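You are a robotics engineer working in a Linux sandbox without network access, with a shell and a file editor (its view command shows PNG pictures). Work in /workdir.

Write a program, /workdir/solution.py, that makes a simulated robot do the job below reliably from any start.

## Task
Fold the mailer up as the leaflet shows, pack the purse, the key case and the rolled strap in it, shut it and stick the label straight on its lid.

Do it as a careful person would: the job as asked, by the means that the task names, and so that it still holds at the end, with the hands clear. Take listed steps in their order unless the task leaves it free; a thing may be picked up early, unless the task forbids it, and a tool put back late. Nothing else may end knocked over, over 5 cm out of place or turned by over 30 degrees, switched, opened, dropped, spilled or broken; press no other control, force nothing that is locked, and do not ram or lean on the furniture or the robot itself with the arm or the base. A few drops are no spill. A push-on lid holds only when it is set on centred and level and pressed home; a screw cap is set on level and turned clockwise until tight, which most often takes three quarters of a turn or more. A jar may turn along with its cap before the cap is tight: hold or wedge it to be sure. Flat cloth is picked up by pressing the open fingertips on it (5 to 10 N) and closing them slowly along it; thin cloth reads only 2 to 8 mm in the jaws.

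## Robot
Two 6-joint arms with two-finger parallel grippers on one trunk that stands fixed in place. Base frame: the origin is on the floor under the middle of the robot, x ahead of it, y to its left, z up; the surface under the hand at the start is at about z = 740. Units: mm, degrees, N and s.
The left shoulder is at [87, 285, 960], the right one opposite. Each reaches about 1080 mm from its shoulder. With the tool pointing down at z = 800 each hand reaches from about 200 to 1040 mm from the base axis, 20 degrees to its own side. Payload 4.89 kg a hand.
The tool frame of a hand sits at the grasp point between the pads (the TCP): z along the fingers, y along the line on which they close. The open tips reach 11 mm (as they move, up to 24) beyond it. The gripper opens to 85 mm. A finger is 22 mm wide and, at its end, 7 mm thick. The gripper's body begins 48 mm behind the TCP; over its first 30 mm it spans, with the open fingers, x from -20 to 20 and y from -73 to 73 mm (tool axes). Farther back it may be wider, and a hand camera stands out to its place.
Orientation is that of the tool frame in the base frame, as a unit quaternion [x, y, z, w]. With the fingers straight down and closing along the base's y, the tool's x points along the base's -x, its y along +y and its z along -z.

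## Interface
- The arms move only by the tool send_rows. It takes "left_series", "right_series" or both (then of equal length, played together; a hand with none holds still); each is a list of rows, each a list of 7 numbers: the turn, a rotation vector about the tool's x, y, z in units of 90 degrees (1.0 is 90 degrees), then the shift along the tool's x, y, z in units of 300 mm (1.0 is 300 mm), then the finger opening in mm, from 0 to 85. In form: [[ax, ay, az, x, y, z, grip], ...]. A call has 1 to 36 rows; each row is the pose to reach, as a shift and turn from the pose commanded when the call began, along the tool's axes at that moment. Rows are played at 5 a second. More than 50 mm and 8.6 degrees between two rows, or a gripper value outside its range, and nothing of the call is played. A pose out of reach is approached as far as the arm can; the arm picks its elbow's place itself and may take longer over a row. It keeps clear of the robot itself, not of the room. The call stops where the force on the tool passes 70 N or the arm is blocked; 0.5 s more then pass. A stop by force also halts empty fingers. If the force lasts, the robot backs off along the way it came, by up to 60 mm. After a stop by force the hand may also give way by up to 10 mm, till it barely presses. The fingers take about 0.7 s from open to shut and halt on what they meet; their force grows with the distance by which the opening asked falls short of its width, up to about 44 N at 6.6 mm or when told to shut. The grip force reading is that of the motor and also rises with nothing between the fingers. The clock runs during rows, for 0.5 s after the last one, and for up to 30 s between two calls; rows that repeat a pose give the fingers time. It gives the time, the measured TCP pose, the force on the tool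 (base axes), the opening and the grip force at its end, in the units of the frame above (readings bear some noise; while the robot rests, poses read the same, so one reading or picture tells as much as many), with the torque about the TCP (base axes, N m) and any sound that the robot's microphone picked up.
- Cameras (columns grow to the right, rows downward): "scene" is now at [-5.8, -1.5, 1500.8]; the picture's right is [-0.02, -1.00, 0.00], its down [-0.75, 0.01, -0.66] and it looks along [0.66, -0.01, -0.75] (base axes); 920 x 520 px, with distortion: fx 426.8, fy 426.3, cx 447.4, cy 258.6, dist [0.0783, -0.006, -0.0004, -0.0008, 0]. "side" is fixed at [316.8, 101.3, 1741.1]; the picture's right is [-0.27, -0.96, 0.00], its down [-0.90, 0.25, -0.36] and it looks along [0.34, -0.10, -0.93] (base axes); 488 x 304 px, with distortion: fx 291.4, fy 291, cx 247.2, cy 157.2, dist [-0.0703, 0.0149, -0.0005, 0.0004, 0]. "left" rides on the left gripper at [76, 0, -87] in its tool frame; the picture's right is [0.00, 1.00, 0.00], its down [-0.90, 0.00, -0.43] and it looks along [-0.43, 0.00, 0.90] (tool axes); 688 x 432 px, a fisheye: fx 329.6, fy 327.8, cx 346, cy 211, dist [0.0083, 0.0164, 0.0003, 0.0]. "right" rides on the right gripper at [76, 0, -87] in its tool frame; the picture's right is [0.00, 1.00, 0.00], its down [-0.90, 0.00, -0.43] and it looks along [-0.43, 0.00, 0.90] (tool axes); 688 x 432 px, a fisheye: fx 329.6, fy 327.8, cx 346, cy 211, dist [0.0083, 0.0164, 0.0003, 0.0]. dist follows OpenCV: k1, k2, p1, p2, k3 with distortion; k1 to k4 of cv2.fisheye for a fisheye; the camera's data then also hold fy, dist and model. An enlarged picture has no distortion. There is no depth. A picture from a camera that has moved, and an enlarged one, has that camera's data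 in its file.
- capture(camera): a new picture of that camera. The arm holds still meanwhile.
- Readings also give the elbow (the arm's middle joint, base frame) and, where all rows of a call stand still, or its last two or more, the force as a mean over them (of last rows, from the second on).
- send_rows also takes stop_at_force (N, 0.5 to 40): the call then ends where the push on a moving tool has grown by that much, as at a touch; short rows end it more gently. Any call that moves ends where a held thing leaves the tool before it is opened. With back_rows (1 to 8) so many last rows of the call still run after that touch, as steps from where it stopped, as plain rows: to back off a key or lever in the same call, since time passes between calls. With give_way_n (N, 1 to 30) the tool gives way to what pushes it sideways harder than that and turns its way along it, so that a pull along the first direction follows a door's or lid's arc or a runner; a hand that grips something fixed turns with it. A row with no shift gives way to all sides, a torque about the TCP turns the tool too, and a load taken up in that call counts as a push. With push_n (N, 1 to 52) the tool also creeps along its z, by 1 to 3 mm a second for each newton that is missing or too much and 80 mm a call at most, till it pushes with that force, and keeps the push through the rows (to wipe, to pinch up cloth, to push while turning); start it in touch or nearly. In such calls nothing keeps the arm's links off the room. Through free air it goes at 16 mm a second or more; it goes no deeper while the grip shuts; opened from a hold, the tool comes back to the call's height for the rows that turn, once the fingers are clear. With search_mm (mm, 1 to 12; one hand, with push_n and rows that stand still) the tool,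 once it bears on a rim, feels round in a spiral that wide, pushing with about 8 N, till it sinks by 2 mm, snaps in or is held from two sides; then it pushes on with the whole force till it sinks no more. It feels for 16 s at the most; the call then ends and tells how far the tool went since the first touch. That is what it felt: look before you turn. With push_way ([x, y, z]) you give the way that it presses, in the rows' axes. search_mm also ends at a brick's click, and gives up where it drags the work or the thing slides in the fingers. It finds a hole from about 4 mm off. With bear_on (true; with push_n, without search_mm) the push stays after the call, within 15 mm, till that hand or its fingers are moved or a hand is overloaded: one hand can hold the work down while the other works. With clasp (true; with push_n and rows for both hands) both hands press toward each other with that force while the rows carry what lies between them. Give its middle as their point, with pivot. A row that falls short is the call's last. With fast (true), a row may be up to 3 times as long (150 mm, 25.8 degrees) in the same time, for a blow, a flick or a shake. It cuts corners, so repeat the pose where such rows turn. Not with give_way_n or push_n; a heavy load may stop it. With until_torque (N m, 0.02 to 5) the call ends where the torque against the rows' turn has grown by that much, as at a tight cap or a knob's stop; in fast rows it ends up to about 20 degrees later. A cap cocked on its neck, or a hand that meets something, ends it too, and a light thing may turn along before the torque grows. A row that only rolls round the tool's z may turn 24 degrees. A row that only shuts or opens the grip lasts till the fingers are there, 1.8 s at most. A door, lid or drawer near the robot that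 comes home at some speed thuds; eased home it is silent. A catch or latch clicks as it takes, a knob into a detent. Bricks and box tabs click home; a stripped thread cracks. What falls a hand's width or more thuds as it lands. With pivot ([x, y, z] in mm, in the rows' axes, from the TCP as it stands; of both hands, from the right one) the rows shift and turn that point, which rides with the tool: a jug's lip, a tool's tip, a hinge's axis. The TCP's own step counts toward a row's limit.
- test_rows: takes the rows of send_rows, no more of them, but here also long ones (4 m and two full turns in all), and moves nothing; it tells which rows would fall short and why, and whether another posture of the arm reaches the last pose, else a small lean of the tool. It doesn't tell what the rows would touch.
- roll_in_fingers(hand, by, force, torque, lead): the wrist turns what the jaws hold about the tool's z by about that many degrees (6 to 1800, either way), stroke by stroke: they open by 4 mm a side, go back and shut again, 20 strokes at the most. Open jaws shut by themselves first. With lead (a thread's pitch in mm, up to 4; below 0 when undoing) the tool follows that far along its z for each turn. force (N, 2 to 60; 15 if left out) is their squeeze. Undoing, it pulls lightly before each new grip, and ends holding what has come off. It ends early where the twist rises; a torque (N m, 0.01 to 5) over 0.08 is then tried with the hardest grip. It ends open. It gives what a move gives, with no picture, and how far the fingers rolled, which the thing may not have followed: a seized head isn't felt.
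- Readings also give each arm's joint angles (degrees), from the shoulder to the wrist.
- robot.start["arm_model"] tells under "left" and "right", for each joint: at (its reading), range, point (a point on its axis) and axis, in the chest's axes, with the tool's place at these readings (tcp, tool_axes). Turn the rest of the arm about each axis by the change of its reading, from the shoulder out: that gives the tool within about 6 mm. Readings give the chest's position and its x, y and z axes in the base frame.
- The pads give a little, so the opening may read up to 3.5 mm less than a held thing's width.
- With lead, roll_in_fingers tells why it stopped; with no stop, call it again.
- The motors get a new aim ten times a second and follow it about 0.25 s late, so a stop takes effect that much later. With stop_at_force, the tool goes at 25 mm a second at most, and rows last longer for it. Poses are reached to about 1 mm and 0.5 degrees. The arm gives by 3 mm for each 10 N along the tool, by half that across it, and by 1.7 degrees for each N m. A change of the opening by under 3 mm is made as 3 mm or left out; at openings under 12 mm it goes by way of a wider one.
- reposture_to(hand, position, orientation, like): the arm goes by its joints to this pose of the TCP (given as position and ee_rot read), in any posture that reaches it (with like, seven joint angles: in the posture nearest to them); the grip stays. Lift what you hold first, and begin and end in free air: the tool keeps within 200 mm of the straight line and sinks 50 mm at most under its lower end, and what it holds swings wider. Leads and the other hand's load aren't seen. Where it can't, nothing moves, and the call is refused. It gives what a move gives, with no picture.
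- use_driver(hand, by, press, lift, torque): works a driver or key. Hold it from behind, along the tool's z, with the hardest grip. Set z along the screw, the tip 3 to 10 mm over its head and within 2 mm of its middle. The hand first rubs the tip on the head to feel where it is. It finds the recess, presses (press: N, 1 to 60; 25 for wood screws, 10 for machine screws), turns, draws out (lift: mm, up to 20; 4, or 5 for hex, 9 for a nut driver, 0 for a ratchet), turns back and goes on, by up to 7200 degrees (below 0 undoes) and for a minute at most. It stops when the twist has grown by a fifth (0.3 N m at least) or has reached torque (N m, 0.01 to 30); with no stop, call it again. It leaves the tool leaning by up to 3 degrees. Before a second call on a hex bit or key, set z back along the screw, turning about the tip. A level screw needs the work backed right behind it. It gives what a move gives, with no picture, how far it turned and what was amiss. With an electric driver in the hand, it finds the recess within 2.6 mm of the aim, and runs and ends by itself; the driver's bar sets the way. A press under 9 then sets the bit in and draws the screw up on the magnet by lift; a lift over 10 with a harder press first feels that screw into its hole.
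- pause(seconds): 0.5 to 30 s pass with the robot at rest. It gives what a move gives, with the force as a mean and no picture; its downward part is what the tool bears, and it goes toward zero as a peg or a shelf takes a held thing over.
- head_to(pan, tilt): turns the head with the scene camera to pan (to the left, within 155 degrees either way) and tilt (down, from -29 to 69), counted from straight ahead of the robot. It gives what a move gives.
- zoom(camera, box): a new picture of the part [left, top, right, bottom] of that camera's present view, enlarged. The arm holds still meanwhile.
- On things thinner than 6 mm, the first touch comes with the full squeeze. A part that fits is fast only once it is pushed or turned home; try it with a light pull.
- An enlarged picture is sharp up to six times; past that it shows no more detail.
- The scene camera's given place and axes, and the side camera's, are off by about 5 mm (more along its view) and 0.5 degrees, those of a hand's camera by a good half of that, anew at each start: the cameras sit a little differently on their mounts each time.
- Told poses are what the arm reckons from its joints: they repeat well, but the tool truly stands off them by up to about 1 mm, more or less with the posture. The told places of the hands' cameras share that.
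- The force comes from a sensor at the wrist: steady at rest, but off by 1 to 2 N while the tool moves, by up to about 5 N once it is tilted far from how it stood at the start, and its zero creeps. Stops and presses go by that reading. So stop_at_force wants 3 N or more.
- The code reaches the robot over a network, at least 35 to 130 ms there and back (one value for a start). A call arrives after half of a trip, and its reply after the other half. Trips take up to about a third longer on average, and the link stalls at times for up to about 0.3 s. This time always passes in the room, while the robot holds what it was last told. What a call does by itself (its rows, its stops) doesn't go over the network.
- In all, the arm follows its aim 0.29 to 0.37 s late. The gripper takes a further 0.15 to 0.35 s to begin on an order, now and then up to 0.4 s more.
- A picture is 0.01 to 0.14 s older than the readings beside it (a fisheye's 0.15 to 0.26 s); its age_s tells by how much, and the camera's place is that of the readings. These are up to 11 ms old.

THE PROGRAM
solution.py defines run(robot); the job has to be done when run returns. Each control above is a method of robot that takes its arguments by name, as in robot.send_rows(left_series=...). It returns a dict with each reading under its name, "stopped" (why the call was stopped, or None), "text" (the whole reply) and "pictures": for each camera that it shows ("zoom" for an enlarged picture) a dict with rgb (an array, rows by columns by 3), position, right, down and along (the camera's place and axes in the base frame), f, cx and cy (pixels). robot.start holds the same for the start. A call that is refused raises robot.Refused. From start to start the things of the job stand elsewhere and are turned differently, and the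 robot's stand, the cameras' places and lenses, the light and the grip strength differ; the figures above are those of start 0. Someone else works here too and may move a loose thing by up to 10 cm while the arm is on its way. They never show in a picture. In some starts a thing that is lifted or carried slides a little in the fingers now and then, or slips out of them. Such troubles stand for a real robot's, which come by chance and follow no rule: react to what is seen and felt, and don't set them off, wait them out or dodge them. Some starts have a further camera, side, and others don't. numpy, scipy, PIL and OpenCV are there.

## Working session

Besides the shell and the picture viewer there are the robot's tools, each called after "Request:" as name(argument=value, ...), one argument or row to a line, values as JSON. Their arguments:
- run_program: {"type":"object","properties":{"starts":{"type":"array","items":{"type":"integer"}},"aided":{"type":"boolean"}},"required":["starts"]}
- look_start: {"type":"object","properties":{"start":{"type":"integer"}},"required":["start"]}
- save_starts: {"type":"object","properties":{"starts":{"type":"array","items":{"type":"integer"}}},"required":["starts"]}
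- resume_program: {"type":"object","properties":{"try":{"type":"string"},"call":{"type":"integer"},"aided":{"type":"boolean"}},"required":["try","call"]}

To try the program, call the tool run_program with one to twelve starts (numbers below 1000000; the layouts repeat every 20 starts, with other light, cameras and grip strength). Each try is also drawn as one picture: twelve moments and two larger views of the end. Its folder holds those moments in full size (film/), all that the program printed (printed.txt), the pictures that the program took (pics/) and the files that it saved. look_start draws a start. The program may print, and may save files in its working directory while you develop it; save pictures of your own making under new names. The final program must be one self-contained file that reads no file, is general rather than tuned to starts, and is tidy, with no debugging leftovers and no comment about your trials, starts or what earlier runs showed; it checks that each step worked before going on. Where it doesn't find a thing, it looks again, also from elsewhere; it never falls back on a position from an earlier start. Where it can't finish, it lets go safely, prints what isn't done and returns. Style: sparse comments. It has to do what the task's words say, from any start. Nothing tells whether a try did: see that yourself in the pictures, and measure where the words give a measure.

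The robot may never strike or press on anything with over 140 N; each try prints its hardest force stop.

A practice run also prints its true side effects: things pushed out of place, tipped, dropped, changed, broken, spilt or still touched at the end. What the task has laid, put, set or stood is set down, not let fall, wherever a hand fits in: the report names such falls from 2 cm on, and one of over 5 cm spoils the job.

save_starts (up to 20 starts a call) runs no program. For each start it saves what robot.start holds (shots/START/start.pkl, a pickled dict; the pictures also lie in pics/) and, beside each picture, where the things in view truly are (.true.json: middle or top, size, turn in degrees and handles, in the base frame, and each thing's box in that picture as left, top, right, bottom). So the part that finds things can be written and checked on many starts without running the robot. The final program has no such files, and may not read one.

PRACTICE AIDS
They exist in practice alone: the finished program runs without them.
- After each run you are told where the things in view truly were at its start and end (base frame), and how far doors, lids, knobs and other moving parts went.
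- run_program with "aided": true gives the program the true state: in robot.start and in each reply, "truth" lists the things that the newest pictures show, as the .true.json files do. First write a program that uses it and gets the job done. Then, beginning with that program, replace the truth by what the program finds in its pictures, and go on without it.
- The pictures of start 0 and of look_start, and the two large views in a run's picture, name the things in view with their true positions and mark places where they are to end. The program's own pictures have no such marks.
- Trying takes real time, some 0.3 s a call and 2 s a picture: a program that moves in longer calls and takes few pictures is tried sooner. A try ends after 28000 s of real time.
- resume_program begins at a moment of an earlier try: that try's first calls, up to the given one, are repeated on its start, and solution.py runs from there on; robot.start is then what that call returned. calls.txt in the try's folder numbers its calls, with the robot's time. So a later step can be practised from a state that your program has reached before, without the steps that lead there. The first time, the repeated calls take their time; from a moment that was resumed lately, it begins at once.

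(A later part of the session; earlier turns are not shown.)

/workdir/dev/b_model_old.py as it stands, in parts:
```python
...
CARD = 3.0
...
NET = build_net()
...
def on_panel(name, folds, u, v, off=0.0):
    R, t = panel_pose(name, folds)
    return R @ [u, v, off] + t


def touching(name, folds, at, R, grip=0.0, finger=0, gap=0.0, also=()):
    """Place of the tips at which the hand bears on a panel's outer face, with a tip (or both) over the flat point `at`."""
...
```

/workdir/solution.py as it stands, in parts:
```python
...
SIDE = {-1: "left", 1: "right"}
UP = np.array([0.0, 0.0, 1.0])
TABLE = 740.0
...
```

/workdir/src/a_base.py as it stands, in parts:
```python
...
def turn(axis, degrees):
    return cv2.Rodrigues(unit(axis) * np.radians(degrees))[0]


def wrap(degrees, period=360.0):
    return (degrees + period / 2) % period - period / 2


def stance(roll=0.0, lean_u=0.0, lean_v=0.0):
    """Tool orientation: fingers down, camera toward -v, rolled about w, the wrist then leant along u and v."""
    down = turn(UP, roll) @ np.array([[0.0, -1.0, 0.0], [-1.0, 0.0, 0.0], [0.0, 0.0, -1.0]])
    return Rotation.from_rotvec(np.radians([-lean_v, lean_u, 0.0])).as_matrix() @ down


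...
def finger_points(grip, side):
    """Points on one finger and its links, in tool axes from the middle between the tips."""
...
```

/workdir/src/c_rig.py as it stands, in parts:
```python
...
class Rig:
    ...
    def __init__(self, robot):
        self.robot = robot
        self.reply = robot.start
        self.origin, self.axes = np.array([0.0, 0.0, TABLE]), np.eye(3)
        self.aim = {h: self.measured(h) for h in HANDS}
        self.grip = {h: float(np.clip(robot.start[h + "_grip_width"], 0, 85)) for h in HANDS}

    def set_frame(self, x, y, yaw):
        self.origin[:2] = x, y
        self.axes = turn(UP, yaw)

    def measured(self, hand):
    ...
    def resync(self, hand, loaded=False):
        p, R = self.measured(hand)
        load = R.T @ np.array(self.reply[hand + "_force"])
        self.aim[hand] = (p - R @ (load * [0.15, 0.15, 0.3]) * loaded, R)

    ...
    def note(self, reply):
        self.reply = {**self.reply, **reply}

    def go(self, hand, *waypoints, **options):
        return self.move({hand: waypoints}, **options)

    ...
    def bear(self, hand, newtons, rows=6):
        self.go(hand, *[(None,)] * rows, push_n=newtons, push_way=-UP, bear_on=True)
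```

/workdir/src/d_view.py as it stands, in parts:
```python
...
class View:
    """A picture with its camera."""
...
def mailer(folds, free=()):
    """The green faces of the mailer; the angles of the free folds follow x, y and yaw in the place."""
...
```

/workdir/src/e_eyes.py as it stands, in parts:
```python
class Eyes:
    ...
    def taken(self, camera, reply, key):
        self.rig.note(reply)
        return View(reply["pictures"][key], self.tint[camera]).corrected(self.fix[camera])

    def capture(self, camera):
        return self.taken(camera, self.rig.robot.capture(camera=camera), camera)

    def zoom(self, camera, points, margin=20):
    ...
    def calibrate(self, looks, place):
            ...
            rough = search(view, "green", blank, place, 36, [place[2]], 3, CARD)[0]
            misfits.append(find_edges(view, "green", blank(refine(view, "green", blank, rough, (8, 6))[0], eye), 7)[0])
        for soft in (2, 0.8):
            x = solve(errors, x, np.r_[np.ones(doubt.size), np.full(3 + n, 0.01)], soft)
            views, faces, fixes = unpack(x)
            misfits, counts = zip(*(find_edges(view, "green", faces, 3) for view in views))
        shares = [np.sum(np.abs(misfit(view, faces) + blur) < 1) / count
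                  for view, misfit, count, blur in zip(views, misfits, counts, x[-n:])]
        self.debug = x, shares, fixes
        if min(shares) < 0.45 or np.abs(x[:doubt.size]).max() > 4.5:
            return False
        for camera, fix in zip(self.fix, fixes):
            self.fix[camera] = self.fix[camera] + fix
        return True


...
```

```bash
cd /workdir && cat dev/m_fold.py; for n in 034 039 042 044 045 047 055; do echo == $n; cut -c1-210 runs/${n}_start0/log.txt | grep -v '^   >' | head -40; done | cut -c1-200
```

```text
def swap(r, s):
    r.go(HAND[s], ([s * 170, -70, 115],))
    unpinch(r, -s); r.go(HAND[-s], ([-s * 170, -80, 115], stance(), 0)); state(r, 'free')
    pinch_front(r, s)

def main(r):
    let_go(r, 'left', 40); grab(r, 'left', -45, 22, stance(0, -12), 0, 40, 40)
    front_wall(r); truebox(r)
    back_wall(r)
    let_go(r, 'left', 110); r.go('right', ([190, -40, 170], stance())); truebox(r); snap(r, tag='walls')
    pinch_front(r, 1)
    carry(r, 'right', 528 + 32, 25, -90); state(r, 'B')
    front_ear(r, -1); back_ear(r, -1, 86)
    swap(r, -1)
    front_ear(r, 1); back_ear(r, 1, 80); snap(r, tag='ears')
    stand_back(r, 1, 72)
    r.go('right', ([180, -90, 120],))
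    raise_outer(r, 1)
    swap(r, 1)
    raise_outer(r, -1)
    roll_in(r, -1)
    swap(r, -1)
    r.go('right', ([200, -90, 90],))
    roll_in(r, 1)
    r.go('right', ([200, -40, 150],)); snap(r, tag='done')
    carry(r, 'left', 528 + 85, 25, -90); snap(r, tag='C')
    unpinch(r, -1); r.go('left', ([-200, -60, 150],)); snap(r, tag='free')
    for n in ('purse', 'key case', 'rolled strap', 'mailer inside'): log(truth(r).get(n))
== 034
start    t34 L[-56 27 2]F[-1.1 -3.5 24.3]w51 R[55 -147 59]F[-0.3 -0.7 -1.3]w0 box(0 0 1 y-88 t0) bw=37
fw       t46 L[-44 24 2]F[-1.1 -5.8 39.5]w0 R[50 -19 30]F[-0.3 -7.5 6.4]w0 box(1 2 1 y-87 t0) bw=37 fw=142 lfe=-14 rfe=-14
held     t56 L[-43 24 2]F[-0.8 -4.5 39.0]w0 R[50 -18 29]F[-0.1 -4.9 4.9]w0 box(1 2 1 y-87 t0) bw=37 fw=143 lfe=-20 rfe=-20
off      t58 L[-44 24 2]F[-1.0 -4.2 39.0]w0 R[50 -118 60]F[0.2 -1.5 -1.4]w0 box(1 2 1 y-87 t0) bw=37 fw=85 lfe=-8 rfe=-8
hold     t67 L[-175 0 4]F[-0.1 -8.2 34.3]w0 R[134 228 103]F[-0.3 0.5 -0.3]w0 box(-1 0 2 y-87 t0) lfe=-8
bw       t75 L[-175 1 4]F[-0.0 -7.9 34.5]w0 R[0 21 32]F[-0.1 10.9 15.6]w0 box(-1 -1 1 y-87 t0) bw=142 fw=85 lbe=-8 lfe=-8 rbe=-8
held     t87 L[-175 1 4]F[0.1 -7.7 34.3]w0 R[0 18 28]F[0.9 4.4 8.2]w0 box(-1 -1 1 y-87 t0) bw=148 fw=85 lbe=-28 lfe=-8 rbe=-28
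== 039
start    t194 L[-81 -5 56]F[0.3 -0.7 1.8]w55 R[43 -54 22]F[-0.6 0.4 -0.6]w3 box(0 0 2 y-90 t0) fw=90 lbe=90 lfe=90 liw=12.0 low=90 lwt=82.1 rbe=89 rfe=89 row=42
in       t200 L[-95 -3 20]F[2.4 -0.4 0.6]w18 R[44 -54 22]F[-3.2 0.4 -0.3]w3 box(0 0 2 y-90 t0) fw=90 lbe=90 lfe=90 liw=100.1 low=90 lwt=80.3 rbe=89 rfe=89 row=42
pinch    t202 L[-94 -3 22]F[6.1 -1.3 3.6]w16 R[43 -54 23]F[-5.2 1.1 0.3]w3 box(-2 0 3 y-90 t1) fw=90 lbe=90 lfe=90 liw=100.2 low=90 lwt=80.3 rbe=89 rfe=89 row=42
l-11     t203 L[-94 -3 21]F[3.4 -0.4 1.0]w15 R[43 -54 22]F[-4.8 0.5 0.3]w3 box(-1 0 3 y-90 t1) fw=90 lbe=90 lfe=90 liw=100.4 low=90 lwt=80.0 rbe=89 rfe=89 row=42
l-8      t205 L[-93 -3 21]F[4.6 -0.4 0.1]w13 R[43 -54 23]F[-5.1 0.6 0.9]w3 box(-2 0 3 y-90 t1) fw=90 lbe=90 lfe=90 liw=100.7 low=90 lwt=79.7 rbe=89 rfe=89 row=42
l-5      t207 L[-91 -3 21]F[2.8 0.2 -1.1]w11 R[43 -54 23]F[-3.5 -0.1 1.0]w3 box(-1 0 3 y-90 t1) fw=90 lbe=90 lfe=90 liw=100.7 low=90 lwt=79.7 rbe=89 rfe=89 row=42
l-2      t208 L[-91 -3 21]F[2.6 0.3 -2.9]w10 R[44 -54 23]F[-3.0 0.4 1.7]w3 box(-1 0 3 y-90 t1) fw=90 lbe=90 lfe=90 liw=100.7 low=90 lwt=79.7 rbe=89 rfe=89 row=42
l0       t210 L[-90 -3 20]F[1.3 0.9 -3.8]w10 R[45 -54 23]F[-1.8 -0.3 2.9]w3 box(0 0 3 y-90 t1) fw=90 lbe=90 lfe=90 liw=100.7 low=90 lwt=79.6 rbe=89 rfe=89 row=42
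up       t211 L[-88 -3 32]F[0.2 0.1 -0.3]w14 R[45 -54 22]F[-0.6 0.1 -0.6]w3 box(1 -0 2 y-90 t0) fw=90 lbe=90 lfe=90 liw=99.8 low=90 lwt=79.4 rbe=89 rfe=89 row=42
pinch    t212 L[-90 -3 32]F[2.3 -0.5 0.0]w10 R[44 -54 21]F[-2.6 0.1 -0.7]w3 box(0 0 2 y-90 t0) fw=90 lbe=90 lfe=90 liw=100.7 low=90 lwt=79.7 rbe=89 rfe=89 row=42
stroke   t216 L[-90 -1 9]F[-0.3 0.4 13.2]w9 R[45 -54 21]F[-2.6 0.8 -0.4]w3 box(0 0 1 y-90 t0) fw=90 lbe=90 lfe=90 liw=93.6 low=90 lwt=86.9 rbe=89 rfe=89 row=42
off      t218 L[-90 -3 81]F[0.6 -0.0 -0.2]w24 R[45 -54 22]F[-0.5 0.0 -0.5]w3 box(1 -0 2 y-90 t0) fw=90 lbe=89 lfe=90 liw=93.4 low=90 lwt=85.8 rbe=89 rfe=89 row=42
free     t225 L[-170 -70 115]F[0.7 0.1 -0.2]w24 R[169 -79 115]F[-1.1 -0.4 -0.7]w0 box(1 -0 1 y-90 t0) lfe=90 liw=93.4 low=90 lwt=85.8 rfe=89 row=42
pinch    t230 L[-45 -54 23]F[1.7 -0.6 2.0]w3 R[169 -79 114]F[-0.9 -0.5 -0.7]w0 box(1 -0 2 y-90 t0) bw=88 fw=90 lbe=89 lfe=90 liw=93.4 low=90 lwt=85.8
over     t236 L[-45 -54 22]F[-0.9 0.0 1.1]w3 R[79 -5 56]F[0.5 -0.1 1.6]w55 box(0 0 2 y-90 t0) fw=90 lfe=90 liw=93.4 low=90 lwt=85.8 rbe=90 rfe=90 riw=11.4 row=90 rwt=83.1
in       t239 L[-44 -54 23]F[4.5 0.6 2.2]w3 R[92 -2 25]F[-3.5 -3.7 12.3]w18 box(1 -0 1 y-90 t0) fw=90 lfe=90 liw=93.4 low=90 lwt=85.8 rbe=90 rfe=90 riw=106.8 row=90 rwt=68.9
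pinch    t240 L[-44 -54 23]F[3.7 0.1 1.9]w3 R[93 -2 25]F[-4.8 -0.5 10.4]w16 box(1 -0 1 y-90 t0) fw=90 lfe=90 liw=93.4 low=90 lwt=85.8 rbe=90 rfe=90 riw=111.5 row=90 rwt=68.5
l-11     t241 L[-44 -54 23]F[3.2 0.3 1.8]w3 R[93 -2 24]F[-3.5 -2.8 9.0]w16 box(1 -0 1 y-90 t0) fw=90 lfe=90 liw=93.4 low=90 lwt=85.8 rbe=90 rfe=90 riw=111.7 row=90 rwt=68.2
l-8      t244 L[-44 -54 23]F[2.8 0.2 2.6]w3 R[91 -2 24]F[-0.6 -2.3 9.4]w13 box(1 -0 1 y-90 t0) fw=90 lfe=90 liw=93.4 low=90 lwt=85.8 rbe=90 rfe=90 riw=114.9 row=90 rwt=64.9
l-5      t245 L[-45 -54 23]F[2.4 -0.2 2.8]w3 R[91 -2 24]F[0.1 -1.4 7.0]w11 box(1 -0 1 y-90 t0) fw=90 lfe=90 liw=93.4 low=90 lwt=85.8 rbe=90 rfe=90 riw=114.9 row=90 rwt=64.9
l-2      t246 L[-45 -54 23]F[0.9 -0.4 2.6]w3 R[90 -2 24]F[1.2 0.5 6.0]w10 box(1 -0 1 y-90 t0) fw=90 lfe=90 liw=93.4 low=90 lwt=85.8 rbe=90 rfe=90 riw=114.8 row=90 rwt=65.0
l0       t247 L[-45 -54 23]F[1.2 0.2 2.2]w3 R[90 -2 24]F[0.4 -2.5 7.1]w9 box(1 -0 1 y-90 t0) fw=90 lfe=90 liw=93.4 low=90 lwt=85.8 rbe=90 rfe=90 riw=114.6 row=90 rwt=65.3
up       t249 L[-45 -54 22]F[-0.9 -0.5 0.9]w3 R[87 -3 31]F[1.6 0.1 -0.8]w15 box(1 -0 3 y-90 t1) fw=91 lfe=90 liw=93.5 low=90 lwt=85.7 rbe=90 rfe=89 riw=98.3 row=89 rwt=71.0
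pinch    t251 L[-45 -54 22]F[-0.4 -0.2 -0.7]w3 R[89 -3 32]F[0.2 -0.7 -1.0]w9 box(0 0 3 y-90 t1) fw=91 lfe=90 liw=93.5 low=90 lwt=85.7 rbe=90 rfe=90 riw=111.0 row=90 rwt=69.1
stroke   t253 L[-45 -54 23]F[-0.1 0.3 -0.1]w3 R[89 -1 12]F[3.5 -0.4 19.2]w9 box(0 0 1 y-90 t0) fw=90 lfe=90 liw=93.5 low=90 lwt=85.7 rbe=90 rfe=90 riw=98.9 row=90 rwt=81.5
off      t256 L[-45 -54 23]F[1.1 0.1 0.3]w3 R[89 -3 81]F[-0.3 -0.3 -0.6]w24 box(0 0 2 y-90 t0) fw=90 lfe=90 liw=93.5 low=90 lwt=85.7 rfe=90 riw=98.9 row=90 rwt=80.9
done     t257 L[-45 -54 23]F[0.2 -0.4 0.2]w3 R[200 -40 149]F[-0.6 -0.2 -0.4]w24 box(1 -0 2 y-90 t0) bw=89 fw=90 lbe=90 lfe=90 liw=93.5 low=90 lwt=85.7 rfe=90*
C        t259 L[-45 -54 23]F[1.1 -1.5 2.9]w3 R[200 -93 149]F[-0.9 -0.3 -0.3]w24 box(0 1 2 y-90 t0) bw=89 fw=90 lbe=90 lfe=90 liw=93.5 low=90 lwt=85.7 rfe=90*
free     t263 L[-200 -60 150]F[1.2 -0.0 -0.8]w40 R[199 -93 150]F[-0.5 -0.1 -0.5]w24 box(0 0 1 y-90 t0) lfe=90 liw=93.5 low=90 lwt=85.7 rfe=90 riw=98.9 row=90 rwt=80.4*
{'name': 'purse', 'centre': [617.0, 347.0, 758.0], 'size': [56.0, 50.0, 19.0], 'yaw': -77.0, 'tilt': 0, 'foot_top_z': [749.0, 767.0]}
{'name': 'key case', 'centre': [702.0, 357.0, 758.0], 'size': [72.0, 34.0, 18.0], 'yaw': -88.0, 'tilt': 0, 'foot_top_z': [749.0, 767.0]}
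{'name': 'rolled strap', 'centre': [786.0, 366.0, 759.0], 'size': [52.0, 52.0, 20.0], 'yaw': 97.0, 'tilt': 0, 'foot_top_z': [749.0, 769.0]}
{'name': 'mailer inside', 'top': [617.0, 25.0, 743.0], 'size': [142.0, 81.0], 'yaw': -90.0}
== 042
start    t263 L[-200 -60 150]F[1.0 0.3 -0.7]w40 R[199 -93 150]F[-0.3 -0.2 -0.4]w24 box(0 0 1 y-90 t0) lfe=90 liw=93.5 low=90 lwt=85.7 rfe=90 riw=98.9 row=90 rwt=80.4
         t266 L[-400 -60 251]F[0.4 -0.0 -0.6]w40 R[250 -60 200]F[-1.0 -0.4 -0.5]w24 box(0 0 1 y-90 t0) fw=90 rfe=90 riw=98.9 row=90 rwt=80.4*
grip     t273 L[-322 4 15]F[0.2 -0.1 0.4]w48 R[250 -60 200]F[-0.6 -0.3 -0.6]w24 box(0 0 1 y-90 t0) lfe=90 liw=93.5 low=90 lwt=85.7 rfe=90 rwt=80.4
over     t278 L[-38 -14 17]F[0.2 -0.3 1.3]w48 R[250 -60 200]F[-0.4 -0.2 0.0]w24 box(0 0 1 y-90 t0) bw=89 fw=90 lfe=90 liw=93.5 low=90 lwt=85.7 rfe=90 riw=98.9
down     t279 L[-37 -14 12]F[-0.1 0.6 1.0]w48 R[250 -60 200]F[-0.4 0.1 -0.3]w24 box(0 1 1 y-90 t0) bw=89 fw=90 lfe=90 liw=93.5 low=90 lwt=85.7 rfe=90 riw=98.8
{'name': 'purse', 'centre': [600.0, 62.0, 756.0], 'size': [56.0, 50.0, 19.0], 'yaw': 0.0, 'tilt': 9, 'foot_top_z': [743.0, 769.0]}
open     t281 L[-37 -14 13]F[-0.5 -0.3 1.0]w54 R[250 -60 200]F[-0.3 0.1 -0.2]w24 box(0 1 1 y-90 t0) bw=89 fw=90 lfe=90 liw=93.5 low=90 lwt=85.7 rfe=90 riw=98.8
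packed   t282 L[-26 -15 110]F[0.3 -0.1 -0.3]w54 R[250 -60 200]F[-0.6 -0.2 -0.3]w24 box(0 1 1 y-90 t0) bw=89 fw=90 lfe=90 liw=93.5 low=90 lwt=85.7 rwt=80.3*
(array([-37., -13.,  12.]), np.float64(90.0))
grip     t288 L[-341 172 17]F[0.1 -0.5 0.1]w52 R[250 -60 200]F[-0.3 -0.5 -0.4]w24 box(0 1 1 y-90 t0) rfe=90 riw=98.8 row=90 rwt=80.3
over     t292 L[34 -16 20]F[0.7 -0.0 2.8]w51 R[250 -60 200]F[-0.6 -0.1 0.0]w24 box(0 1 1 y-90 t0) bw=89 fw=90 lfe=90 liw=93.5 rfe=90 riw=98.8 row=90 rwt=80.3
down     t293 L[34 -16 20]F[0.5 -0.0 0.8]w51 R[250 -60 200]F[-0.2 -0.3 0.0]w24 box(0 1 1 y-90 t0) bw=89 fw=90 lfe=90 liw=93.5 rfe=90 riw=98.8 row=90 rwt=80.3
{'name': 'rolled strap', 'centre': [599.0, -9.0, 757.0], 'size': [52.0, 52.0, 20.0], 'yaw': 101.0, 'tilt': 9, 'foot_top_z': [742.0, 771.0]}
open     t295 L[33 -15 20]F[0.4 -0.1 0.1]w57 R[250 -60 200]F[-0.4 -0.2 -0.3]w24 box(0 1 1 y-90 t0) bw=89 fw=90 lfe=90 liw=93.5 rfe=90 riw=98.8 row=90 rwt=80.3
packed   t296 L[23 -15 109]F[0.3 -0.2 -0.1]w57 R[250 -60 200]F[-0.6 -0.1 0.0]w24 box(0 1 1 y-90 t0) bw=89 fw=90 lwt=85.7 rfe=90 riw=98.8 row=90 rwt=80.3*
(array([ 34., -14.,  13.]), np.float64(-169.0))
grip     t301 L[-333 89 16]F[-0.0 -0.3 0.1]w72 R[250 -60 200]F[-0.6 -0.1 -0.6]w24 box(0 1 1 y-90 t0) liw=93.5 low=90 lwt=85.7 rfe=90 row=90 rwt=80.3
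over     t305 L[0 33 15]F[-0.5 -0.1 0.6]w72 R[250 -60 200]F[-0.3 0.3 -0.1]w24 box(0 1 1 y-90 t0) bw=89 fw=90 liw=93.5 low=90 lwt=85.7 rfe=90 riw=98.8 row=90 rwt=80.3
down     t306 L[-0 34 10]F[-0.1 0.4 1.3]w72 R[250 -60 200]F[-0.3 0.1 -0.1]w24 box(0 1 1 y-90 t0) bw=89 fw=90 lfe=90 liw=93.5 low=90 lwt=85.7 riw=98.8 row=90 rwt=80.3
{'name': 'key case', 'centre': [646.0, 25.0, 752.0], 'size': [72.0, 34.0, 18.0], 'yaw': -90.0, 'tilt': 0, 'foot_top_z': [743.0, 761.0]}
open     t308 L[0 33 11]F[0.1 -0.2 0.9]w79 R[250 -60 200]F[-0.3 -0.2 -0.1]w24 box(0 1 1 y-90 t0) bw=89 fw=90 lfe=90 liw=93.5 low=90 lwt=85.7 riw=98.8 row=90 rwt=80.3
packed   t309 L[-1 -11 110]F[-0.2 -0.1 -0.2]w79 R[250 -60 200]F[-0.6 0.0 -0.1]w24 box(0 1 1 y-90 t0) bw=89 fw=90 liw=93.5 lwt=85.7 riw=98.8 rwt=80.3*
(array([ 0., 33., 12.]), np.float64(0.0))
packed   t311 L[-200 -60 149]F[0.2 -0.3 0.6]w79 R[250 -60 200]F[-0.3 -0.5 -0.1]w24 box(0 1 1 y-90 t0) lfe=90 liw=93.5 low=90 lwt=85.7 rwt=80.3*
== 044
start    t312 L[-201 -61 145]F[0.1 -0.0 0.3]w79 R[250 -61 200]F[-0.0 -0.3 -0.3]w24 box(0 0 1 y-90 t0) fw=90 lfe=90 liw=93.5 low=90 lwt=85.7 rwt=80.3
pinch    t317 L[-28 -54 29]F[0.5 0.1 -0.7]w3 R[250 -61 200]F[-0.3 -0.3 -0.1]w24 box(0 0 1 y-90 t0) bw=89 fw=90 lfe=90 liw=93.5 low=90 lwt=85.7 rfe=90 riw=98.8 rwt=80.3
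pinch    t322 L[-28 -54 29]F[-0.5 0.1 -1.0]w3 R[35 54 176]F[0.4 1.0 0.0]w3 box(-0 -1 1 y-90 t0) bw=89 fw=90 lfe=90 liw=93.5 low=90 lwt=85.7 rfe=90
tuck     t325 L[-28 -54 29]F[-0.5 1.0 0.1]w3 R[35 38 161]F[0.4 -3.3 3.1]w3 box(0 0 2 y-90 t0) bw=89 fw=90 lfe=90 liw=93.5 low=90 lwt=85.7 lid=3 rwt=80.3 tf=90*
off      t329 L[-28 -54 29]F[0.8 0.3 -0.7]w3 R[80 1 203]F[-1.1 -0.6 -1.3]w24 box(0 0 2 y-90 t0) bw=90 fw=90 lfe=90 liw=93.5 low=90 lwt=85.7 rfe=90 tf=46*
w40      t335 L[-28 -55 29]F[-0.2 -2.2 -0.8]w3 R[118 44 104]F[0.6 2.7 0.1]w0 box(1 -1 3 y-91 t1) bw=91 fw=91 lfe=90 liw=93.5 low=90 lwt=85.7 riw=98.8 rlw=14 row=90 rwt=80.3
w86      t337 L[-28 -54 29]F[-1.4 -2.2 1.1]w3 R[93 20 103]F[1.6 1.9 -0.6]w0 box(0 0 3 y-90 t2) fw=91 lfe=90 liw=93.5 low=90 lwt=85.7 rfe=90 riw=98.8 rlw=80 row=90 rwt=80.3
w134     t338 L[-28 -54 29]F[-1.7 0.5 1.7]w3 R[66 21 103]F[1.6 -1.0 -0.1]w0 box(-1 1 1 y-89 t0) fw=90 lfe=90 liw=93.5 low=90 lwt=85.7 riw=98.8 rlw=128 row=90 rwt=80.3
wing     t340 L[-28 -54 29]F[0.5 1.3 2.0]w3 R[48 40 103]F[-0.0 -3.0 -1.1]w0 box(0 0 2 y-90 t0) fw=90 lfe=90 liw=93.5 low=90 lwt=85.7 lid=-4 riw=98.9 rlw=163 rwt=80.3 tf=45*
held     t344 L[-28 -54 29]F[0.0 1.0 3.3]w3 R[49 41 104]F[-0.7 -3.0 -0.5]w0 box(-1 0 2 y-90 t0) fw=90 lfe=90 liw=93.5 low=90 lwt=85.7 lid=-4 riw=98.9 rlw=163 rwt=80.3 tf=45
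off      t347 L[-28 -54 29]F[0.3 0.3 -0.3]w3 R[161 30 123]F[-0.9 0.1 -0.6]w0 box(0 0 2 y-90 t0) bw=89 fw=90 lfe=90 liw=93.5 low=90 lwt=85.7 rfe=90 rlw=95 rwt=80.3*
== 045
start    t347 L[-28 -54 29]F[1.0 0.1 -0.4]w3 R[161 29 123]F[-0.9 0.0 -0.5]w0 box(0 0 2 y-90 t0) bw=89 fw=90 lfe=90 liw=93.5 low=90 lwt=85.7 rfe=90 rlw=95 rwt=80.3
pinch    t360 L[-170 -80 124]F[0.3 0.3 -0.1]w0 R[28 -55 28]F[-0.5 0.0 0.1]w3 box(-0 -1 2 y-90 t0) bw=89 fw=90 lfe=90 liw=93.5 rfe=90 riw=98.9 rlw=94 row=90 rwt=80.3
w40      t364 L[-119 44 104]F[1.7 2.8 -0.2]w0 R[28 -55 28]F[-0.2 -2.0 -0.1]w3 box(-1 -2 3 y-89 t1) bw=91 fw=91 llw=12 low=90 lwt=85.7 rfe=90 riw=98.9 rlw=94 row=90 rwt=80.3
w86      t365 L[-94 19 103]F[-1.9 2.3 -1.2]w0 R[28 -55 28]F[1.2 -1.4 0.1]w3 box(-0 -1 3 y-90 t2) fw=91 liw=93.5 llw=79 low=90 lwt=85.7 rfe=90 riw=98.9 rlw=94 row=90 rwt=80.3
w134     t367 L[-66 21 103]F[-1.7 -0.4 -0.9]w0 R[28 -54 28]F[1.7 0.3 -0.2]w3 box(1 -0 2 y-90 t0) fw=90 liw=93.5 llw=130 low=90 lwt=85.7 rfe=90 riw=98.9 row=90 rwt=80.3
wing     t368 L[-49 40 103]F[0.2 -1.8 -0.1]w0 R[28 -54 28]F[-0.7 0.9 0.0]w3 box(0 0 2 y-90 t0) fw=90 liw=93.5 llw=163 lwt=85.7 lid=-4 rfe=90 riw=98.9 row=90 rwt=80.3 tf=45*
held     t373 L[-49 40 103]F[-0.4 -1.3 0.0]w0 R[28 -54 28]F[0.5 1.1 -0.1]w3 box(0 0 2 y-90 t0) fw=90 liw=93.5 llw=164 lwt=85.7 lid=-4 rfe=90 riw=98.9 row=90 rwt=80.3 tf=45
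off      t376 L[-160 29 123]F[1.3 0.1 -0.9]w0 R[28 -54 28]F[-0.6 0.1 -0.1]w3 box(-0 -1 2 y-90 t0) bw=89 fw=90 lfe=90 llw=95 lwt=85.7 rfe=90 riw=98.9 rlw=94 row=90 rwt=80.3*
free     t379 L[-160 29 122]F[1.2 0.3 -0.5]w0 R[48 -58 82]F[-0.9 -0.1 -0.3]w26 box(-0 -1 1 y-90 t0) fw=90 llw=95 lwt=85.7 rfe=90 riw=98.9 rlw=94 row=90 rwt=80.3 tf=45
ready    t383 L[0 64 37]F[1.5 -0.0 0.3]w0 R[-1 53 210]F[-0.6 0.4 0.5]w0 box(-0 -1 1 y-90 t0) bw=89 liw=93.5 llw=95 low=90 lwt=85.7 riw=98.9 rlw=94 rwt=80.3 tf=45*
shut0    t385 L[-0 64 37]F[1.8 0.3 0.4]w0 R[-1 34 180]F[-0.7 0.6 0.8]w0 box(-0 -1 1 y-90 t0) bw=90 liw=93.5 llw=95 low=90 lwt=85.7 lid=3 riw=98.9 rlw=94 rwt=80.3 tf=45
shut2    t386 L[-0 64 37]F[1.5 -0.3 0.4]w0 R[-1 9 169]F[-0.9 1.0 1.8]w0 box(-0 -1 2 y-90 t0) bw=91 liw=93.5 llw=95 low=90 lwt=85.7 lid=12 riw=98.9 rlw=94 rwt=80.3 tf=56
shut4    t388 L[-0 64 37]F[1.2 0.1 0.1]w0 R[-0 -11 156]F[-0.1 0.0 3.6]w0 box(-0 -2 1 y-90 t0) bw=91 liw=93.6 llw=95 low=90 lwt=85.7 lid=22 riw=98.9 rlw=94 rwt=80.3 tf=67
shut6    t390 L[-0 64 37]F[1.5 -0.1 0.1]w0 R[-0 -27 139]F[-0.6 -1.3 3.6]w0 box(1 3 1 y-90 t0) bw=91 liw=93.6 llw=95 low=90 lwt=85.7 lid=35 riw=98.9 rlw=94 rwt=80.3 tf=69*
shut8    t391 L[-0 65 38]F[1.5 2.0 0.5]w0 R[-0 -38 121]F[-1.6 -3.4 4.3]w0 box(1 5 1 y-90 t0) bw=91 fw=90 liw=93.6 llw=95 low=90 lwt=85.7 lid=46 riw=98.9 rlw=94 tf=72
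shut10   t393 L[-1 65 38]F[1.6 3.4 -0.2]w0 R[-0 -46 101]F[-0.4 -5.9 3.7]w0 box(1 5 1 y-90 t0) bw=91 fw=90 liw=93.6 llw=95 low=90 lwt=85.7 lid=57 rlw=94 rwt=80.3 tf=78
shut12   t394 L[-0 66 38]F[1.4 4.7 0.5]w0 R[0 -51 82]F[-0.4 -6.4 3.1]w0 box(1 6 1 y-89 t0) bw=91 fw=90 liw=93.6 llw=95 low=90 lwt=85.7 lid=67 rlw=94 rwt=80.3 tf=80*
shut14   t396 L[-0 66 38]F[1.5 4.3 0.2]w0 R[-0 -57 65]F[-0.6 -5.0 1.5]w0 box(1 6 1 y-89 t0) bw=91 fw=90 liw=93.6 llw=95 low=90 lwt=85.7 lid=76 rlw=94 rwt=80.3 tf=72*
left     t397 L[-0 65 37]F[1.8 1.2 0.0]w0 R[0 -74 65]F[-0.5 -1.3 0.1]w0 box(1 5 1 y-89 t0) bw=91 fw=90 lfe=90 liw=93.6 llw=95 low=90 lwt=85.7 lid=73 rlw=94 tf=53*
         t400 L[-0 65 37]F[2.0 1.0 0.1]w0 R[0 -74 65]F[-0.7 -1.3 0.2]w0 box(1 5 1 y-89 t0) bw=91 fw=90 lfe=90 liw=93.6 llw=95 low=90 lwt=85.7 lid=73 rlw=94 tf=53
== 047
start    t379 L[-160 30 123]F[1.2 0.3 -0.5]w0 R[48 -57 82]F[-0.9 -0.1 -0.3]w26 box(0 0 1 y-90 t0) fw=90 llw=95 lwt=85.7 rbe=90 riw=98.9 rlw=94 row=90 rwt=80.3 tf=45
ready    t384 L[0 59 38]F[1.7 0.5 0.1]w0 R[2 70 197]F[-0.7 -0.1 0.5]w40 box(-0 -3 1 y-90 t0) bw=89 liw=93.5 llw=95 low=90 lwt=85.7 rbe=90 riw=98.9 rlw=94 tf=45*
shut0    t386 L[-0 60 38]F[1.9 0.6 0.2]w0 R[1 54 169]F[-1.1 0.7 0.4]w40 box(-0 -3 1 y-90 t0) bw=90 liw=93.5 llw=95 low=90 lwt=85.7 rbe=90 riw=98.9 rlw=94 tf=45
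shut2    t388 L[-0 60 38]F[1.7 0.4 0.2]w0 R[1 30 158]F[0.1 0.5 2.5]w40 box(-0 -3 1 y-90 t0) bw=91 liw=93.5 llw=95 low=90 lwt=85.7 lid=10 rbe=90 riw=98.9 rlw=94 tf=57
shut4    t389 L[-0 59 38]F[1.8 0.6 -0.1]w0 R[1 11 146]F[-0.3 -0.1 4.4]w40 box(-0 -3 1 y-90 t0) bw=91 liw=93.6 llw=95 low=90 lwt=85.7 lid=20 rbe=90 riw=98.9 rlw=94 tf=71
shut6    t390 L[-0 60 38]F[1.1 1.2 0.0]w0 R[0 -3 131]F[-0.0 -2.7 5.6]w41 box(-0 -1 1 y-89 t0) bw=91 liw=93.6 llw=95 low=90 lwt=85.7 lid=32 rbe=90 riw=98.9 rlw=94 tf=83*
shut8    t392 L[-0 60 38]F[1.3 3.1 0.4]w0 R[-0 -12 116]F[-1.9 -4.5 6.1]w41 box(-1 0 1 y-90 t0) bw=91 fw=90 liw=93.6 llw=95 low=90 lwt=85.7 lid=42 rbe=90 rlw=94 tf=95
shut10   t393 L[-0 60 38]F[1.5 4.2 0.5]w0 R[-0 -19 100]F[0.8 -6.0 4.8]w41 box(-1 0 1 y-89 t0) bw=91 fw=90 liw=93.6 llw=95 lwt=85.7 lid=53 rbe=90 rlw=94 rwt=80.3 tf=105
shut12   t394 L[-0 61 38]F[1.1 5.0 -0.1]w0 R[-0 -23 86]F[-0.0 -6.3 3.0]w41 box(-1 1 1 y-89 t0) bw=91 fw=90 liw=93.6 llw=95 lwt=85.7 lid=63 rbe=90 rlw=94 rwt=80.3 tf=111*
shut14   t395 L[-0 61 38]F[1.4 5.1 0.5]w0 R[0 -28 72]F[-0.4 -5.5 1.9]w41 box(-1 1 1 y-89 t0) bw=91 fw=90 liw=93.6 llw=95 lwt=85.7 lid=72 riw=98.9 rlw=94 rwt=80.3 tf=107*
open     t398 L[-0 59 38]F[1.9 0.3 0.2]w0 R[0 -40 69]F[-1.3 -1.0 -0.3]w64 box(-1 -1 1 y-89 t0) bw=91 fw=90 lfe=90 liw=93.6 llw=95 lwt=85.7 lid=73 rlw=94 rwt=80.3 tf=102
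down     t400 L[-0 59 38]F[1.7 0.3 0.1]w0 R[0 -46 60]F[-0.4 0.5 2.6]w64 box(-0 -3 1 y-89 t0) bw=91 fw=90 lfe=90 llw=95 lwt=85.7 lid=75 riw=98.9 rlw=94 rwt=80.3 tf=101
down     t401 L[-0 59 38]F[1.7 0.2 0.4]w0 R[0 -49 45]F[-0.5 -0.2 2.9]w64 box(-0 -5 1 y-89 t0) bw=91 fw=89 lfe=90 llw=95 lwt=85.7 lid=87 riw=98.9 rlw=94 rwt=80.3 tf=93
down     t402 L[-0 59 38]F[2.3 -0.1 -0.2]w0 R[0 -49 39]F[-0.7 -1.2 5.4]w65 box(-0 -5 1 y-89 t0) bw=91 fw=89 lfe=90 liw=93.6 llw=95 lid=91 riw=98.9 rlw=94 rwt=80.3 tf=88
         t413 L[-0 59 38]F[1.9 0.1 0.2]w0 R[0 -49 39]F[-0.7 -1.2 5.6]w65 box(-0 -5 1 y-89 t0) bw=91 fw=89 lfe=90 liw=93.6 llw=95 lid=91 riw=98.9 rlw=94 rwt=80.3 tf=88
left     t415 L[-20 94 53]F[2.0 -0.3 0.2]w0 R[200 -80 150]F[-1.0 -1.1 -0.5]w64 box(-0 -5 1 y-89 t0) bw=91 lfe=90 liw=93.6 llw=95 low=90 lwt=85.7 lid=91 rbe=90 rlw=94 rwt=80.3*
         t426 L[-20 94 53]F[1.9 0.6 0.1]w0 R[200 -80 150]F[-1.3 -1.3 -0.8]w64 box(-0 -5 1 y-89 t0) bw=91 lfe=90 liw=93.6 llw=95 low=90 lwt=85.7 lid=91 rbe=90 rlw=94 rwt=80.3
== 055
start    t426 L[-18 99 53]F[1.9 0.6 0.1]w0 R[199 -78 150]F[-1.3 -1.3 -0.8]w64 box(0 0 1 y-89 t0) bw=91 fw=89 lbe=90 liw=93.6 llw=95 low=90 lwt=85.7 lid=91 riw=98.9 row=90 rwt=80.3 tf=88
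in       t432 L[-489 100 150]F[0.5 0.0 -0.4]w0 R[-0 -9 72]F[-1.2 -2.3 -1.4]w30 box(-298 17 1 y-89 t0) bw=91 fw=89 lbe=90 liw=93.6 llw=95 low=90 lwt=85.7 lid=91 riw=98.9 row=90 rwt=80.3 tf=88*
in label (array([ 0.,  0., 75.]), -82.0, 0, [815.0, 816.0])
lift     t435 L[-489 100 150]F[0.6 0.2 -0.3]w0 R[0 -5 90]F[-1.6 -1.9 -1.7]w10 box(-298 17 1 y-89 t0) bw=91 fw=89 lbe=90 liw=93.6 llw=95 low=90 lwt=85.7 lid=91 riw=98.9 row=90 rwt=80.3 tf=88
lift label (array([ 0.4,  3. , 83. ]), -82.0, 16, [815.0, 831.0])
shut     t436 L[-489 100 150]F[0.3 -0.3 -0.6]w0 R[0 -5 93]F[-1.3 -2.2 -1.6]w0 box(-298 17 1 y-89 t0) bw=91 fw=89 lbe=90 liw=93.6 llw=95 low=90 lwt=85.7 lid=91 riw=98.9 row=90 rwt=80.3 tf=88*
shut label (array([-0.4,  4.1, 87. ]), -82.0, 30, [815.0, 839.0])
up       t438 L[-489 100 150]F[0.8 -0.3 -0.3]w0 R[1 -10 118]F[-1.0 -2.4 -1.4]w0 box(-298 17 1 y-89 t0) bw=91 fw=89 lbe=90 liw=93.6 llw=95 low=90 lwt=85.7 lid=91 riw=98.9 row=90 rwt=80.3 tf=88*
up label (array([ -0.1,  -1. , 111. ]), -82.0, 34, [838.0, 864.0])
over     t441 L[20 48 104]F[0.6 0.2 0.7]w44 R[20 -4 80]F[-1.0 -2.2 -0.9]w0 box(0 0 1 y-89 t0) bw=91 fw=89 lfe=90 liw=93.6 llw=95 low=90 lwt=85.7 lid=91 rfe=90 riw=98.9 rlw=94 row=90 rwt=80.3 tf=88*
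over label (array([20.1,  5.7, 73. ]), -89.0, 33, [800.0, 826.0])
touch    t444 L[20 48 104]F[0.2 0.4 0.6]w44 R[21 -6 65]F[-0.9 -2.2 -1.0]w0 box(0 0 1 y-89 t0) bw=91 fw=89 lfe=90 liw=93.6 llw=95 low=90 lwt=85.7 lid=91 rfe=90 riw=98.9 rlw=94 row=90 rwt=80.3 tf=88*
touch label (array([20.1,  4.7, 64. ]), -89.0, 12, [797.0, 810.0])
bear     t448 L[20 13 62]F[-0.1 -2.0 10.8]w45 R[21 -6 65]F[-1.0 -0.5 -1.7]w0 box(0 0 1 y-89 t0) bw=91 fw=89 lbe=90 lfe=90 liw=93.6 llw=95 lwt=85.7 lid=92 rfe=90 riw=98.9 rlw=94 row=90 rwt=80.3 tf=88*
bear label (array([20.1,  5.7, 63. ]), -89.0, 23, [796.0, 810.0])
open     t449 L[20 13 62]F[-0.1 -1.9 10.9]w45 R[20 -9 69]F[-0.9 -2.3 -1.7]w10 box(0 0 1 y-89 t0) bw=91 fw=89 lbe=90 lfe=90 liw=93.6 llw=95 lwt=85.7 lid=92 rfe=90 riw=98.9 rlw=94 row=90 rwt=80.3 tf=88
open label (array([20. ,  2.7, 63. ]), -90.0, 13, [796.0, 809.0])
out      t452 L[20 13 62]F[-0.1 -2.0 10.0]w45 R[20 -33 73]F[-0.6 -2.3 -1.3]w10 box(0 0 1 y-89 t0) bw=91 fw=89 lbe=90 lfe=90 liw=93.6 llw=95 lwt=85.7 lid=92 rfe=90 riw=98.9 rlw=94 row=90 rwt=80.3 tf=88
out label (array([20. ,  2.7, 58. ]), -90.0, 8, [796.0, 801.0])
out      t454 L[20 13 62]F[0.1 -2.1 9.5]w45 R[170 -40 151]F[-0.9 0.2 -0.3]w0 box(0 0 1 y-89 t0) bw=91 fw=89 lbe=90 liw=93.6 llw=95 low=90 lwt=85.7 lid=92 rfe=90 riw=98.9 rlw=94 row=90 rwt=80.3 tf=88*
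out label (array([20. ,  2.7, 58. ]), -90.0, 8, [796.0, 801.0])
off label (array([20. ,  2.7, 56. ]), -90.0, 3, [795.0, 798.0])
dab      t460 L[20 2 56]F[-0.8 -2.3 9.5]w45 R[170 -40 150]F[-1.2 -0.3 -0.3]w0 box(0 0 1 y-89 t0) bw=91 fw=89 lbe=90 liw=93.6 llw=95 low=90 lwt=85.7 lid=92 rfe=90 riw=98.9 rlw=94 row=90 rwt=80.3 tf=88
dab label (array([20. ,  2.7, 56. ]), -90.0, 3, [795.0, 798.0])
dab      t464 L[19 -13 55]F[-1.6 -3.1 11.2]w45 R[170 -40 150]F[-1.2 -0.3 -0.1]w0 box(0 0 1 y-89 t0) bw=91 fw=89 lfe=90 liw=93.6 llw=95 low=90 lwt=85.7 lid=92 rfe=90 riw=98.9 rlw=94 row=90 rwt=80.3 tf=
dab label (array([20. ,  2.7, 56. ]), -90.0, 3, [795.0, 798.0])
hold     t471 L[-90 -0 58]F[1.8 -3.5 16.8]w0 R[170 -40 151]F[-1.1 -0.2 -0.2]w0 box(0 0 1 y-89 t0) bw=91 fw=89 lbe=90 lfe=90 liw=93.6 llw=95 low=90 lwt=85.7 lid=92 rfe=90 riw=98.9 row=90 rwt=80.3 tf=88
rub      t478 L[-90 0 58]F[0.6 -3.3 18.4]w0 R[50 17 58]F[-5.5 0.4 8.1]w0 box(0 0 1 y-89 t0) bw=91 lbe=90 lfe=90 liw=93.6 llw=95 low=90 lwt=85.7 lid=92 rfe=90 riw=98.9 rlw=94 row=90 rwt=80.3 tf=88
rub label (array([21. ,  2.6, 56. ]), -90.0, 3, [795.0, 797.0])
rub      t484 L[-90 0 58]F[0.3 -2.4 17.9]w0 R[51 3 57]F[-5.1 -0.3 6.7]w0 box(0 0 1 y-90 t0) bw=91 lbe=90 lfe=90 liw=93.5 llw=95 low=90 lwt=85.7 lid=92 rfe=90 riw=98.9 rlw=94 row=90 rwt=80.3 tf=88
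rub label (array([21. ,  2.6, 56. ]), -90.0, 3, [795.0, 797.0])
rub      t491 L[-90 1 58]F[0.6 -1.8 17.6]w0 R[50 -12 57]F[-5.1 -0.4 7.0]w0 box(0 0 1 y-90 t0) fw=89 lbe=90 lfe=90 liw=93.5 llw=95 low=90 lwt=85.7 lid=92 rfe=90 riw=98.9 rlw=94 row=90 rwt=80.3 tf=88
rub label (array([21. ,  2.6, 56. ]), -90.0, 3, [795.0, 797.0])
end      t496 L[-90 -0 142]F[0.8 0.4 -0.8]w0 R[170 -40 149]F[-1.0 -0.4 0.2]w0 box(0 0 1 y-90 t0) fw=89 lbe=90 lfe=90 liw=93.5 llw=95 low=90 lwt=85.7 lid=92 rfe=90 riw=98.9 rlw=94 row=90 rwt=80.3 tf=88
end label (array([21. ,  2.6, 56. ]), -90.0, 3, [795.0, 797.0])
```

```bash
cd /workdir && python3 - <<'E'
s=open('src/c_rig.py').read()
s=s.replace('''        self.origin, self.axes = np.array([0.0, 0.0, TABLE]), np.eye(3)
''','''        self.set_frame(0, 0, -90)
''').replace('''        self.origin[:2] = x, y
        self.axes = turn(UP, yaw)
''','''        self.place = np.array([x, y, yaw], float)
        self.origin, self.axes = np.array([x, y, TABLE]), turn(UP, yaw)

    def local(self, place):
        """Shift and turn from the frame to a place (x, y, yaw) on the table."""
        return self.axes.T @ np.r_[place[:2] - self.place[:2], 0], wrap(place[2] - self.place[2])
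''')
s=s.rstrip('\n')+'''

    def press(self, hand, u, v, R, newtons, height=CARD):
        """Holds the card down with the shut fingers."""
        self.go(hand, ([u, v, height + 65], R, 0), ([u, v, height + 17],), ([u, v, height + 3],), (None,))
        self.bear(hand, newtons)

    def lift(self, hand, height):
        self.resync(hand)
        self.go(hand, (self.tip(hand) + UP * 15,), ([*self.tip(hand)[:2], height],), (None,), (None,))
        self.resync(hand)

    def wait(self, seconds):
        self.note(self.robot.pause(seconds=seconds))
'''
open('src/c_rig.py','w').write(s)
s=open('src/e_eyes.py').read()
s=s.replace('''        return self.taken(camera, self.rig.robot.capture(camera=camera), camera)
''','''        reply = self.rig.robot.capture(camera=camera)
        self.whole[camera] = View(reply["pictures"][camera])
        return self.taken(camera, reply, camera)
''').replace("        self.debug = x, shares, fixes\n","")
open('src/e_eyes.py','w').write(s)
E
cat > src/f_ways.py <<'E'


# ---------------------------------------------------------------- the ways of the fingertips

WALLS = {"front": 90, "back": 90}
ERECT = {**WALLS, **{f"{side} {part}": 90 for side in SIDE.values()
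                     for part in ("front ear", "back ear", "outer", "top", "inner")}}
LID_TOP = 56.3


def sweep(name, hinge, angles, at, R, folds=None, **contact):
    """Follows a panel round a crease; `at` and `R` may depend on the angle."""
    def get(value, angle):
        return value(angle) if callable(value) else value
    return [(touching(name, {**(folds or {}), hinge: a}, get(at, a), get(R, a), **contact), get(R, a)) for a in angles]


def about_back(angle, point):
    crease = np.array([0, 54, CARD / 2])
    return crease + turn([-1, 0, 0], angle) @ (point - crease)


def under(start, rise):
    """From beyond the table's edge to just under the card that overhangs it."""
    p, R = start
    return [(p + [0, -45, rise], R, 0), (p + [0, -35, -5],), (p + [0, 0, -5],)]


def floor_way(angle):
    R = stance(0, 5, -40 + angle / 4)
    return about_back(angle, touching("front", {}, (55, -97), turn([1, 0, 0], angle) @ R)), R


def back_way():
    """Under the raised lid's right side, over the top and down to the back wall itself."""
    rise = sweep("tuck", "back", np.r_[28:131:6], lambda a: (np.interp(a, [40, 90], [64, 50]), 232), stance(0, 40),
                 also=("lid", "right wing"))
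    for f in np.arange(1, 9) / 8:
        rise += sweep("back", "back", [128], (50 - 50 * f, 232 - 134 * f), stance(0, 40 - 25 * f, 22 * f),
                      also=("lid", "tuck", "right wing"))
    return rise + sweep("back", "back", np.r_[134:155:5], (0, 98), stance(0, 15, 22))


def low_on_ear(name, folds, R, height, out):
    u, v = np.sign(NET[name][3][0])
    up = height
    for _ in range(3):
        tip = touching(name, folds, (u * out, v * (54 + up)), R)
        up += height - tip[2]
    return tip, R


def front_ear_way(s):
    name = SIDE[s] + " front ear"
    way = [low_on_ear(name, {**WALLS, name: a}, stance(0, 6 * s), 14, 125) for a in np.r_[-32:171:12.5, 175]]
    p, R = way[0]
    return [(p + [s * 50, -10, 80], R, 0), (p + [s * 20, -10, 0], R), *way, *way[-3:7:-2],
            (way[8][0] + [s * 10, 0, 65], R)]


def back_ear_way(s, back):
    """Pushing low keeps the back wall upright; the wrist leans out to pass the wing."""
    name, knots = SIDE[s] + " back ear", [-10, 15, 35, 60, 90, 140]
    way = [low_on_ear(name, {"back": back, name: a},
                      stance(0, s * np.interp(a, knots, [41, 41, 38, 24, 8, 6]),
                             np.interp(a, knots, [8, -3, -15, -23, -18, -13])),
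                      np.interp(a, [60, 140], [12, 7.5]), np.interp(a, [30, 70], [128, 126]))
           for a in np.r_[-7:171:12.5, 178]]
    p, R = way[0]
    return [([s * 175, 30, 100], R), *[(p + d, R) for d in ([s * 32, 24, 60], [s * 15, 24, 12], [0, 24, 0])],
            *way, *way[-3:4:-2], (way[5][0] + [s * 20, -20, 60], way[5][1])]


def roll_way(s):
    """The outer finger stands the side up and tips its inner wall over the ears."""
    side, way = SIDE[s], []
    for outer, over in [(a, 0) for a in range(30, 91, 10)] + [(90, a) for a in range(10, 101, 10)]:
        folds = {side + " outer": outer, side + " top": 0.55 * over, side + " inner": 0.45 * over}
        a, grip = np.radians(outer), np.interp(outer, [40, 80], [15, 55])
        at = s * (207 - 13 * np.sin(a) + 10 * np.cos(a)), np.interp(outer, [60, 90], [-10, -5])
        way.append((touching(side + " inner", folds, at, stance(), grip, finger=s), stance(), grip))
    return [(way[0][0] + [s * 5, -60, 10], stance(), 15), (way[0][0] + [s * 5, 0, 0],), *way]


def astride(s, gap, lean, depth, grip=None, out=94.8):
    """Jaws round a side wall, the outer pad on its top edge at `depth` from the tip."""
    R = stance(0, s * lean)
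    return np.array([s * out, -3, 56]) + R[:, 2] * depth + s * R[:, 1] * gap / 2, R, grip or gap


def on_tuck(angle, back=0):
    R = turn([1, 0, 0], angle) @ stance(90, 40)
    return on_panel("tuck", {**ERECT, "tuck": angle}, 35, 229) - R[:, 2] * back, R


def wing_way(s):
    knots = [-10, 45, 90, 135, 175]
    return sweep(SIDE[s] + " wing", SIDE[s] + " wing", np.r_[-10:167:12, 172], (s * 117, 156),
                 lambda a: stance(0, s * np.interp(a, knots, [12, 25, 33, 29, 22]),
                                  np.interp(a, knots, [18, 10, -4, -25, -36])), ERECT)


def shut_way():
    """One finger bears on the lid, the other curls the tuck in behind the front wall."""
    way = []
    for lid in np.r_[-3, 0:71:5]:
        tuck = np.interp(lid, [-3, 0, 15, 30, 45, 55, 62, 70], [42, 50, 68, 85, 100, 108, 109, 105])
        R = stance(90, 0, np.interp(lid, [0, 15, 30, 45, 55, 70], [30, 26, 14, 0, -9, -22]))
        gap = np.interp(lid, [0, 45], [-1, -4.2])
        way.append((touching("tuck", {**ERECT, "lid": lid, "tuck": tuck}, (0, 242.6), R, 40, 1, gap), R, 40))
    return way


def on_lid(angle, lean, along):
    R = stance(90, 0, lean)
    return touching("lid", {**ERECT, "lid": angle}, (0, 109 + along), R, 64, -1), R, 64


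def level(tilt, skew=0):
    """Fingers along +v and `tilt` below level, one above the other."""
    return turn([1, 0, 0], -tilt) @ turn(UP, skew) @ stance(90, 0, -90)


def swept(way):
    """Points that a shut hand passes through on a way."""
    body = [[x, y, -d] for x, y, d in ((0, 62, 100), (0, -62, 100), (-57, 20, 104), (-57, -20, 104), (0, 38, 125),
                                       (0, -38, 125), (100, 13, 104), (100, -13, 104))]
    hand = np.vstack([finger_points(0, 1)[2::12], finger_points(0, -1)[2::12], finger_points(0, 1)[8::36],
                      finger_points(0, -1)[8::36], body])
    return np.vstack([hand @ R.T + tip for tip, R, *_ in way])


def card_points(folds):
    return np.vstack(mailer(folds)([0, 0, 0], UP * 9999))[::3] - UP * TABLE
E
cat > dev/t10.py <<'E'
exec(open('/workdir/dev/env.py').read())
new=shut_way(); newlid=[on_lid(70,-22,66),on_lid(95,-26,72)]; nt=[on_tuck(a) for a in (0,92)]; nb=back_way(); nr=roll_way(1); nw=wing_way(1)
exec(open('dev/b_model_old.py').read()); exec(open('dev/s4.py').read())
old=shut_way()
print(np.array([a[0]-b[2] for a,b in zip(new,old)])[:,1:].T)
print(newlid[0][0]-on_lid(70,64,-22,66)[0],newlid[1][0]-on_lid(95,64,-26,72)[0],[n[0]-on_tuck(a)[0] for n,a in zip(nt,(0,92))])
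E
python3 dev/t10.py
```

```text
[[-0.7 -0.6 -0.6 -0.5 -0.4 -0.3 -0.2 -0.1  0.   0.1  0.2  0.2  0.2  0.2  0.2  0.2]
 [ 1.   0.8  0.7  0.6  0.5  0.4  0.4  0.4  0.5  0.5  0.6  0.7  0.8  0.8  0.8  0.8]]
[0.  0.  0.5] [ 0.  -0.   0.5] [array([0., 0., 1.]), array([0. , 0.6, 1.6])]
```

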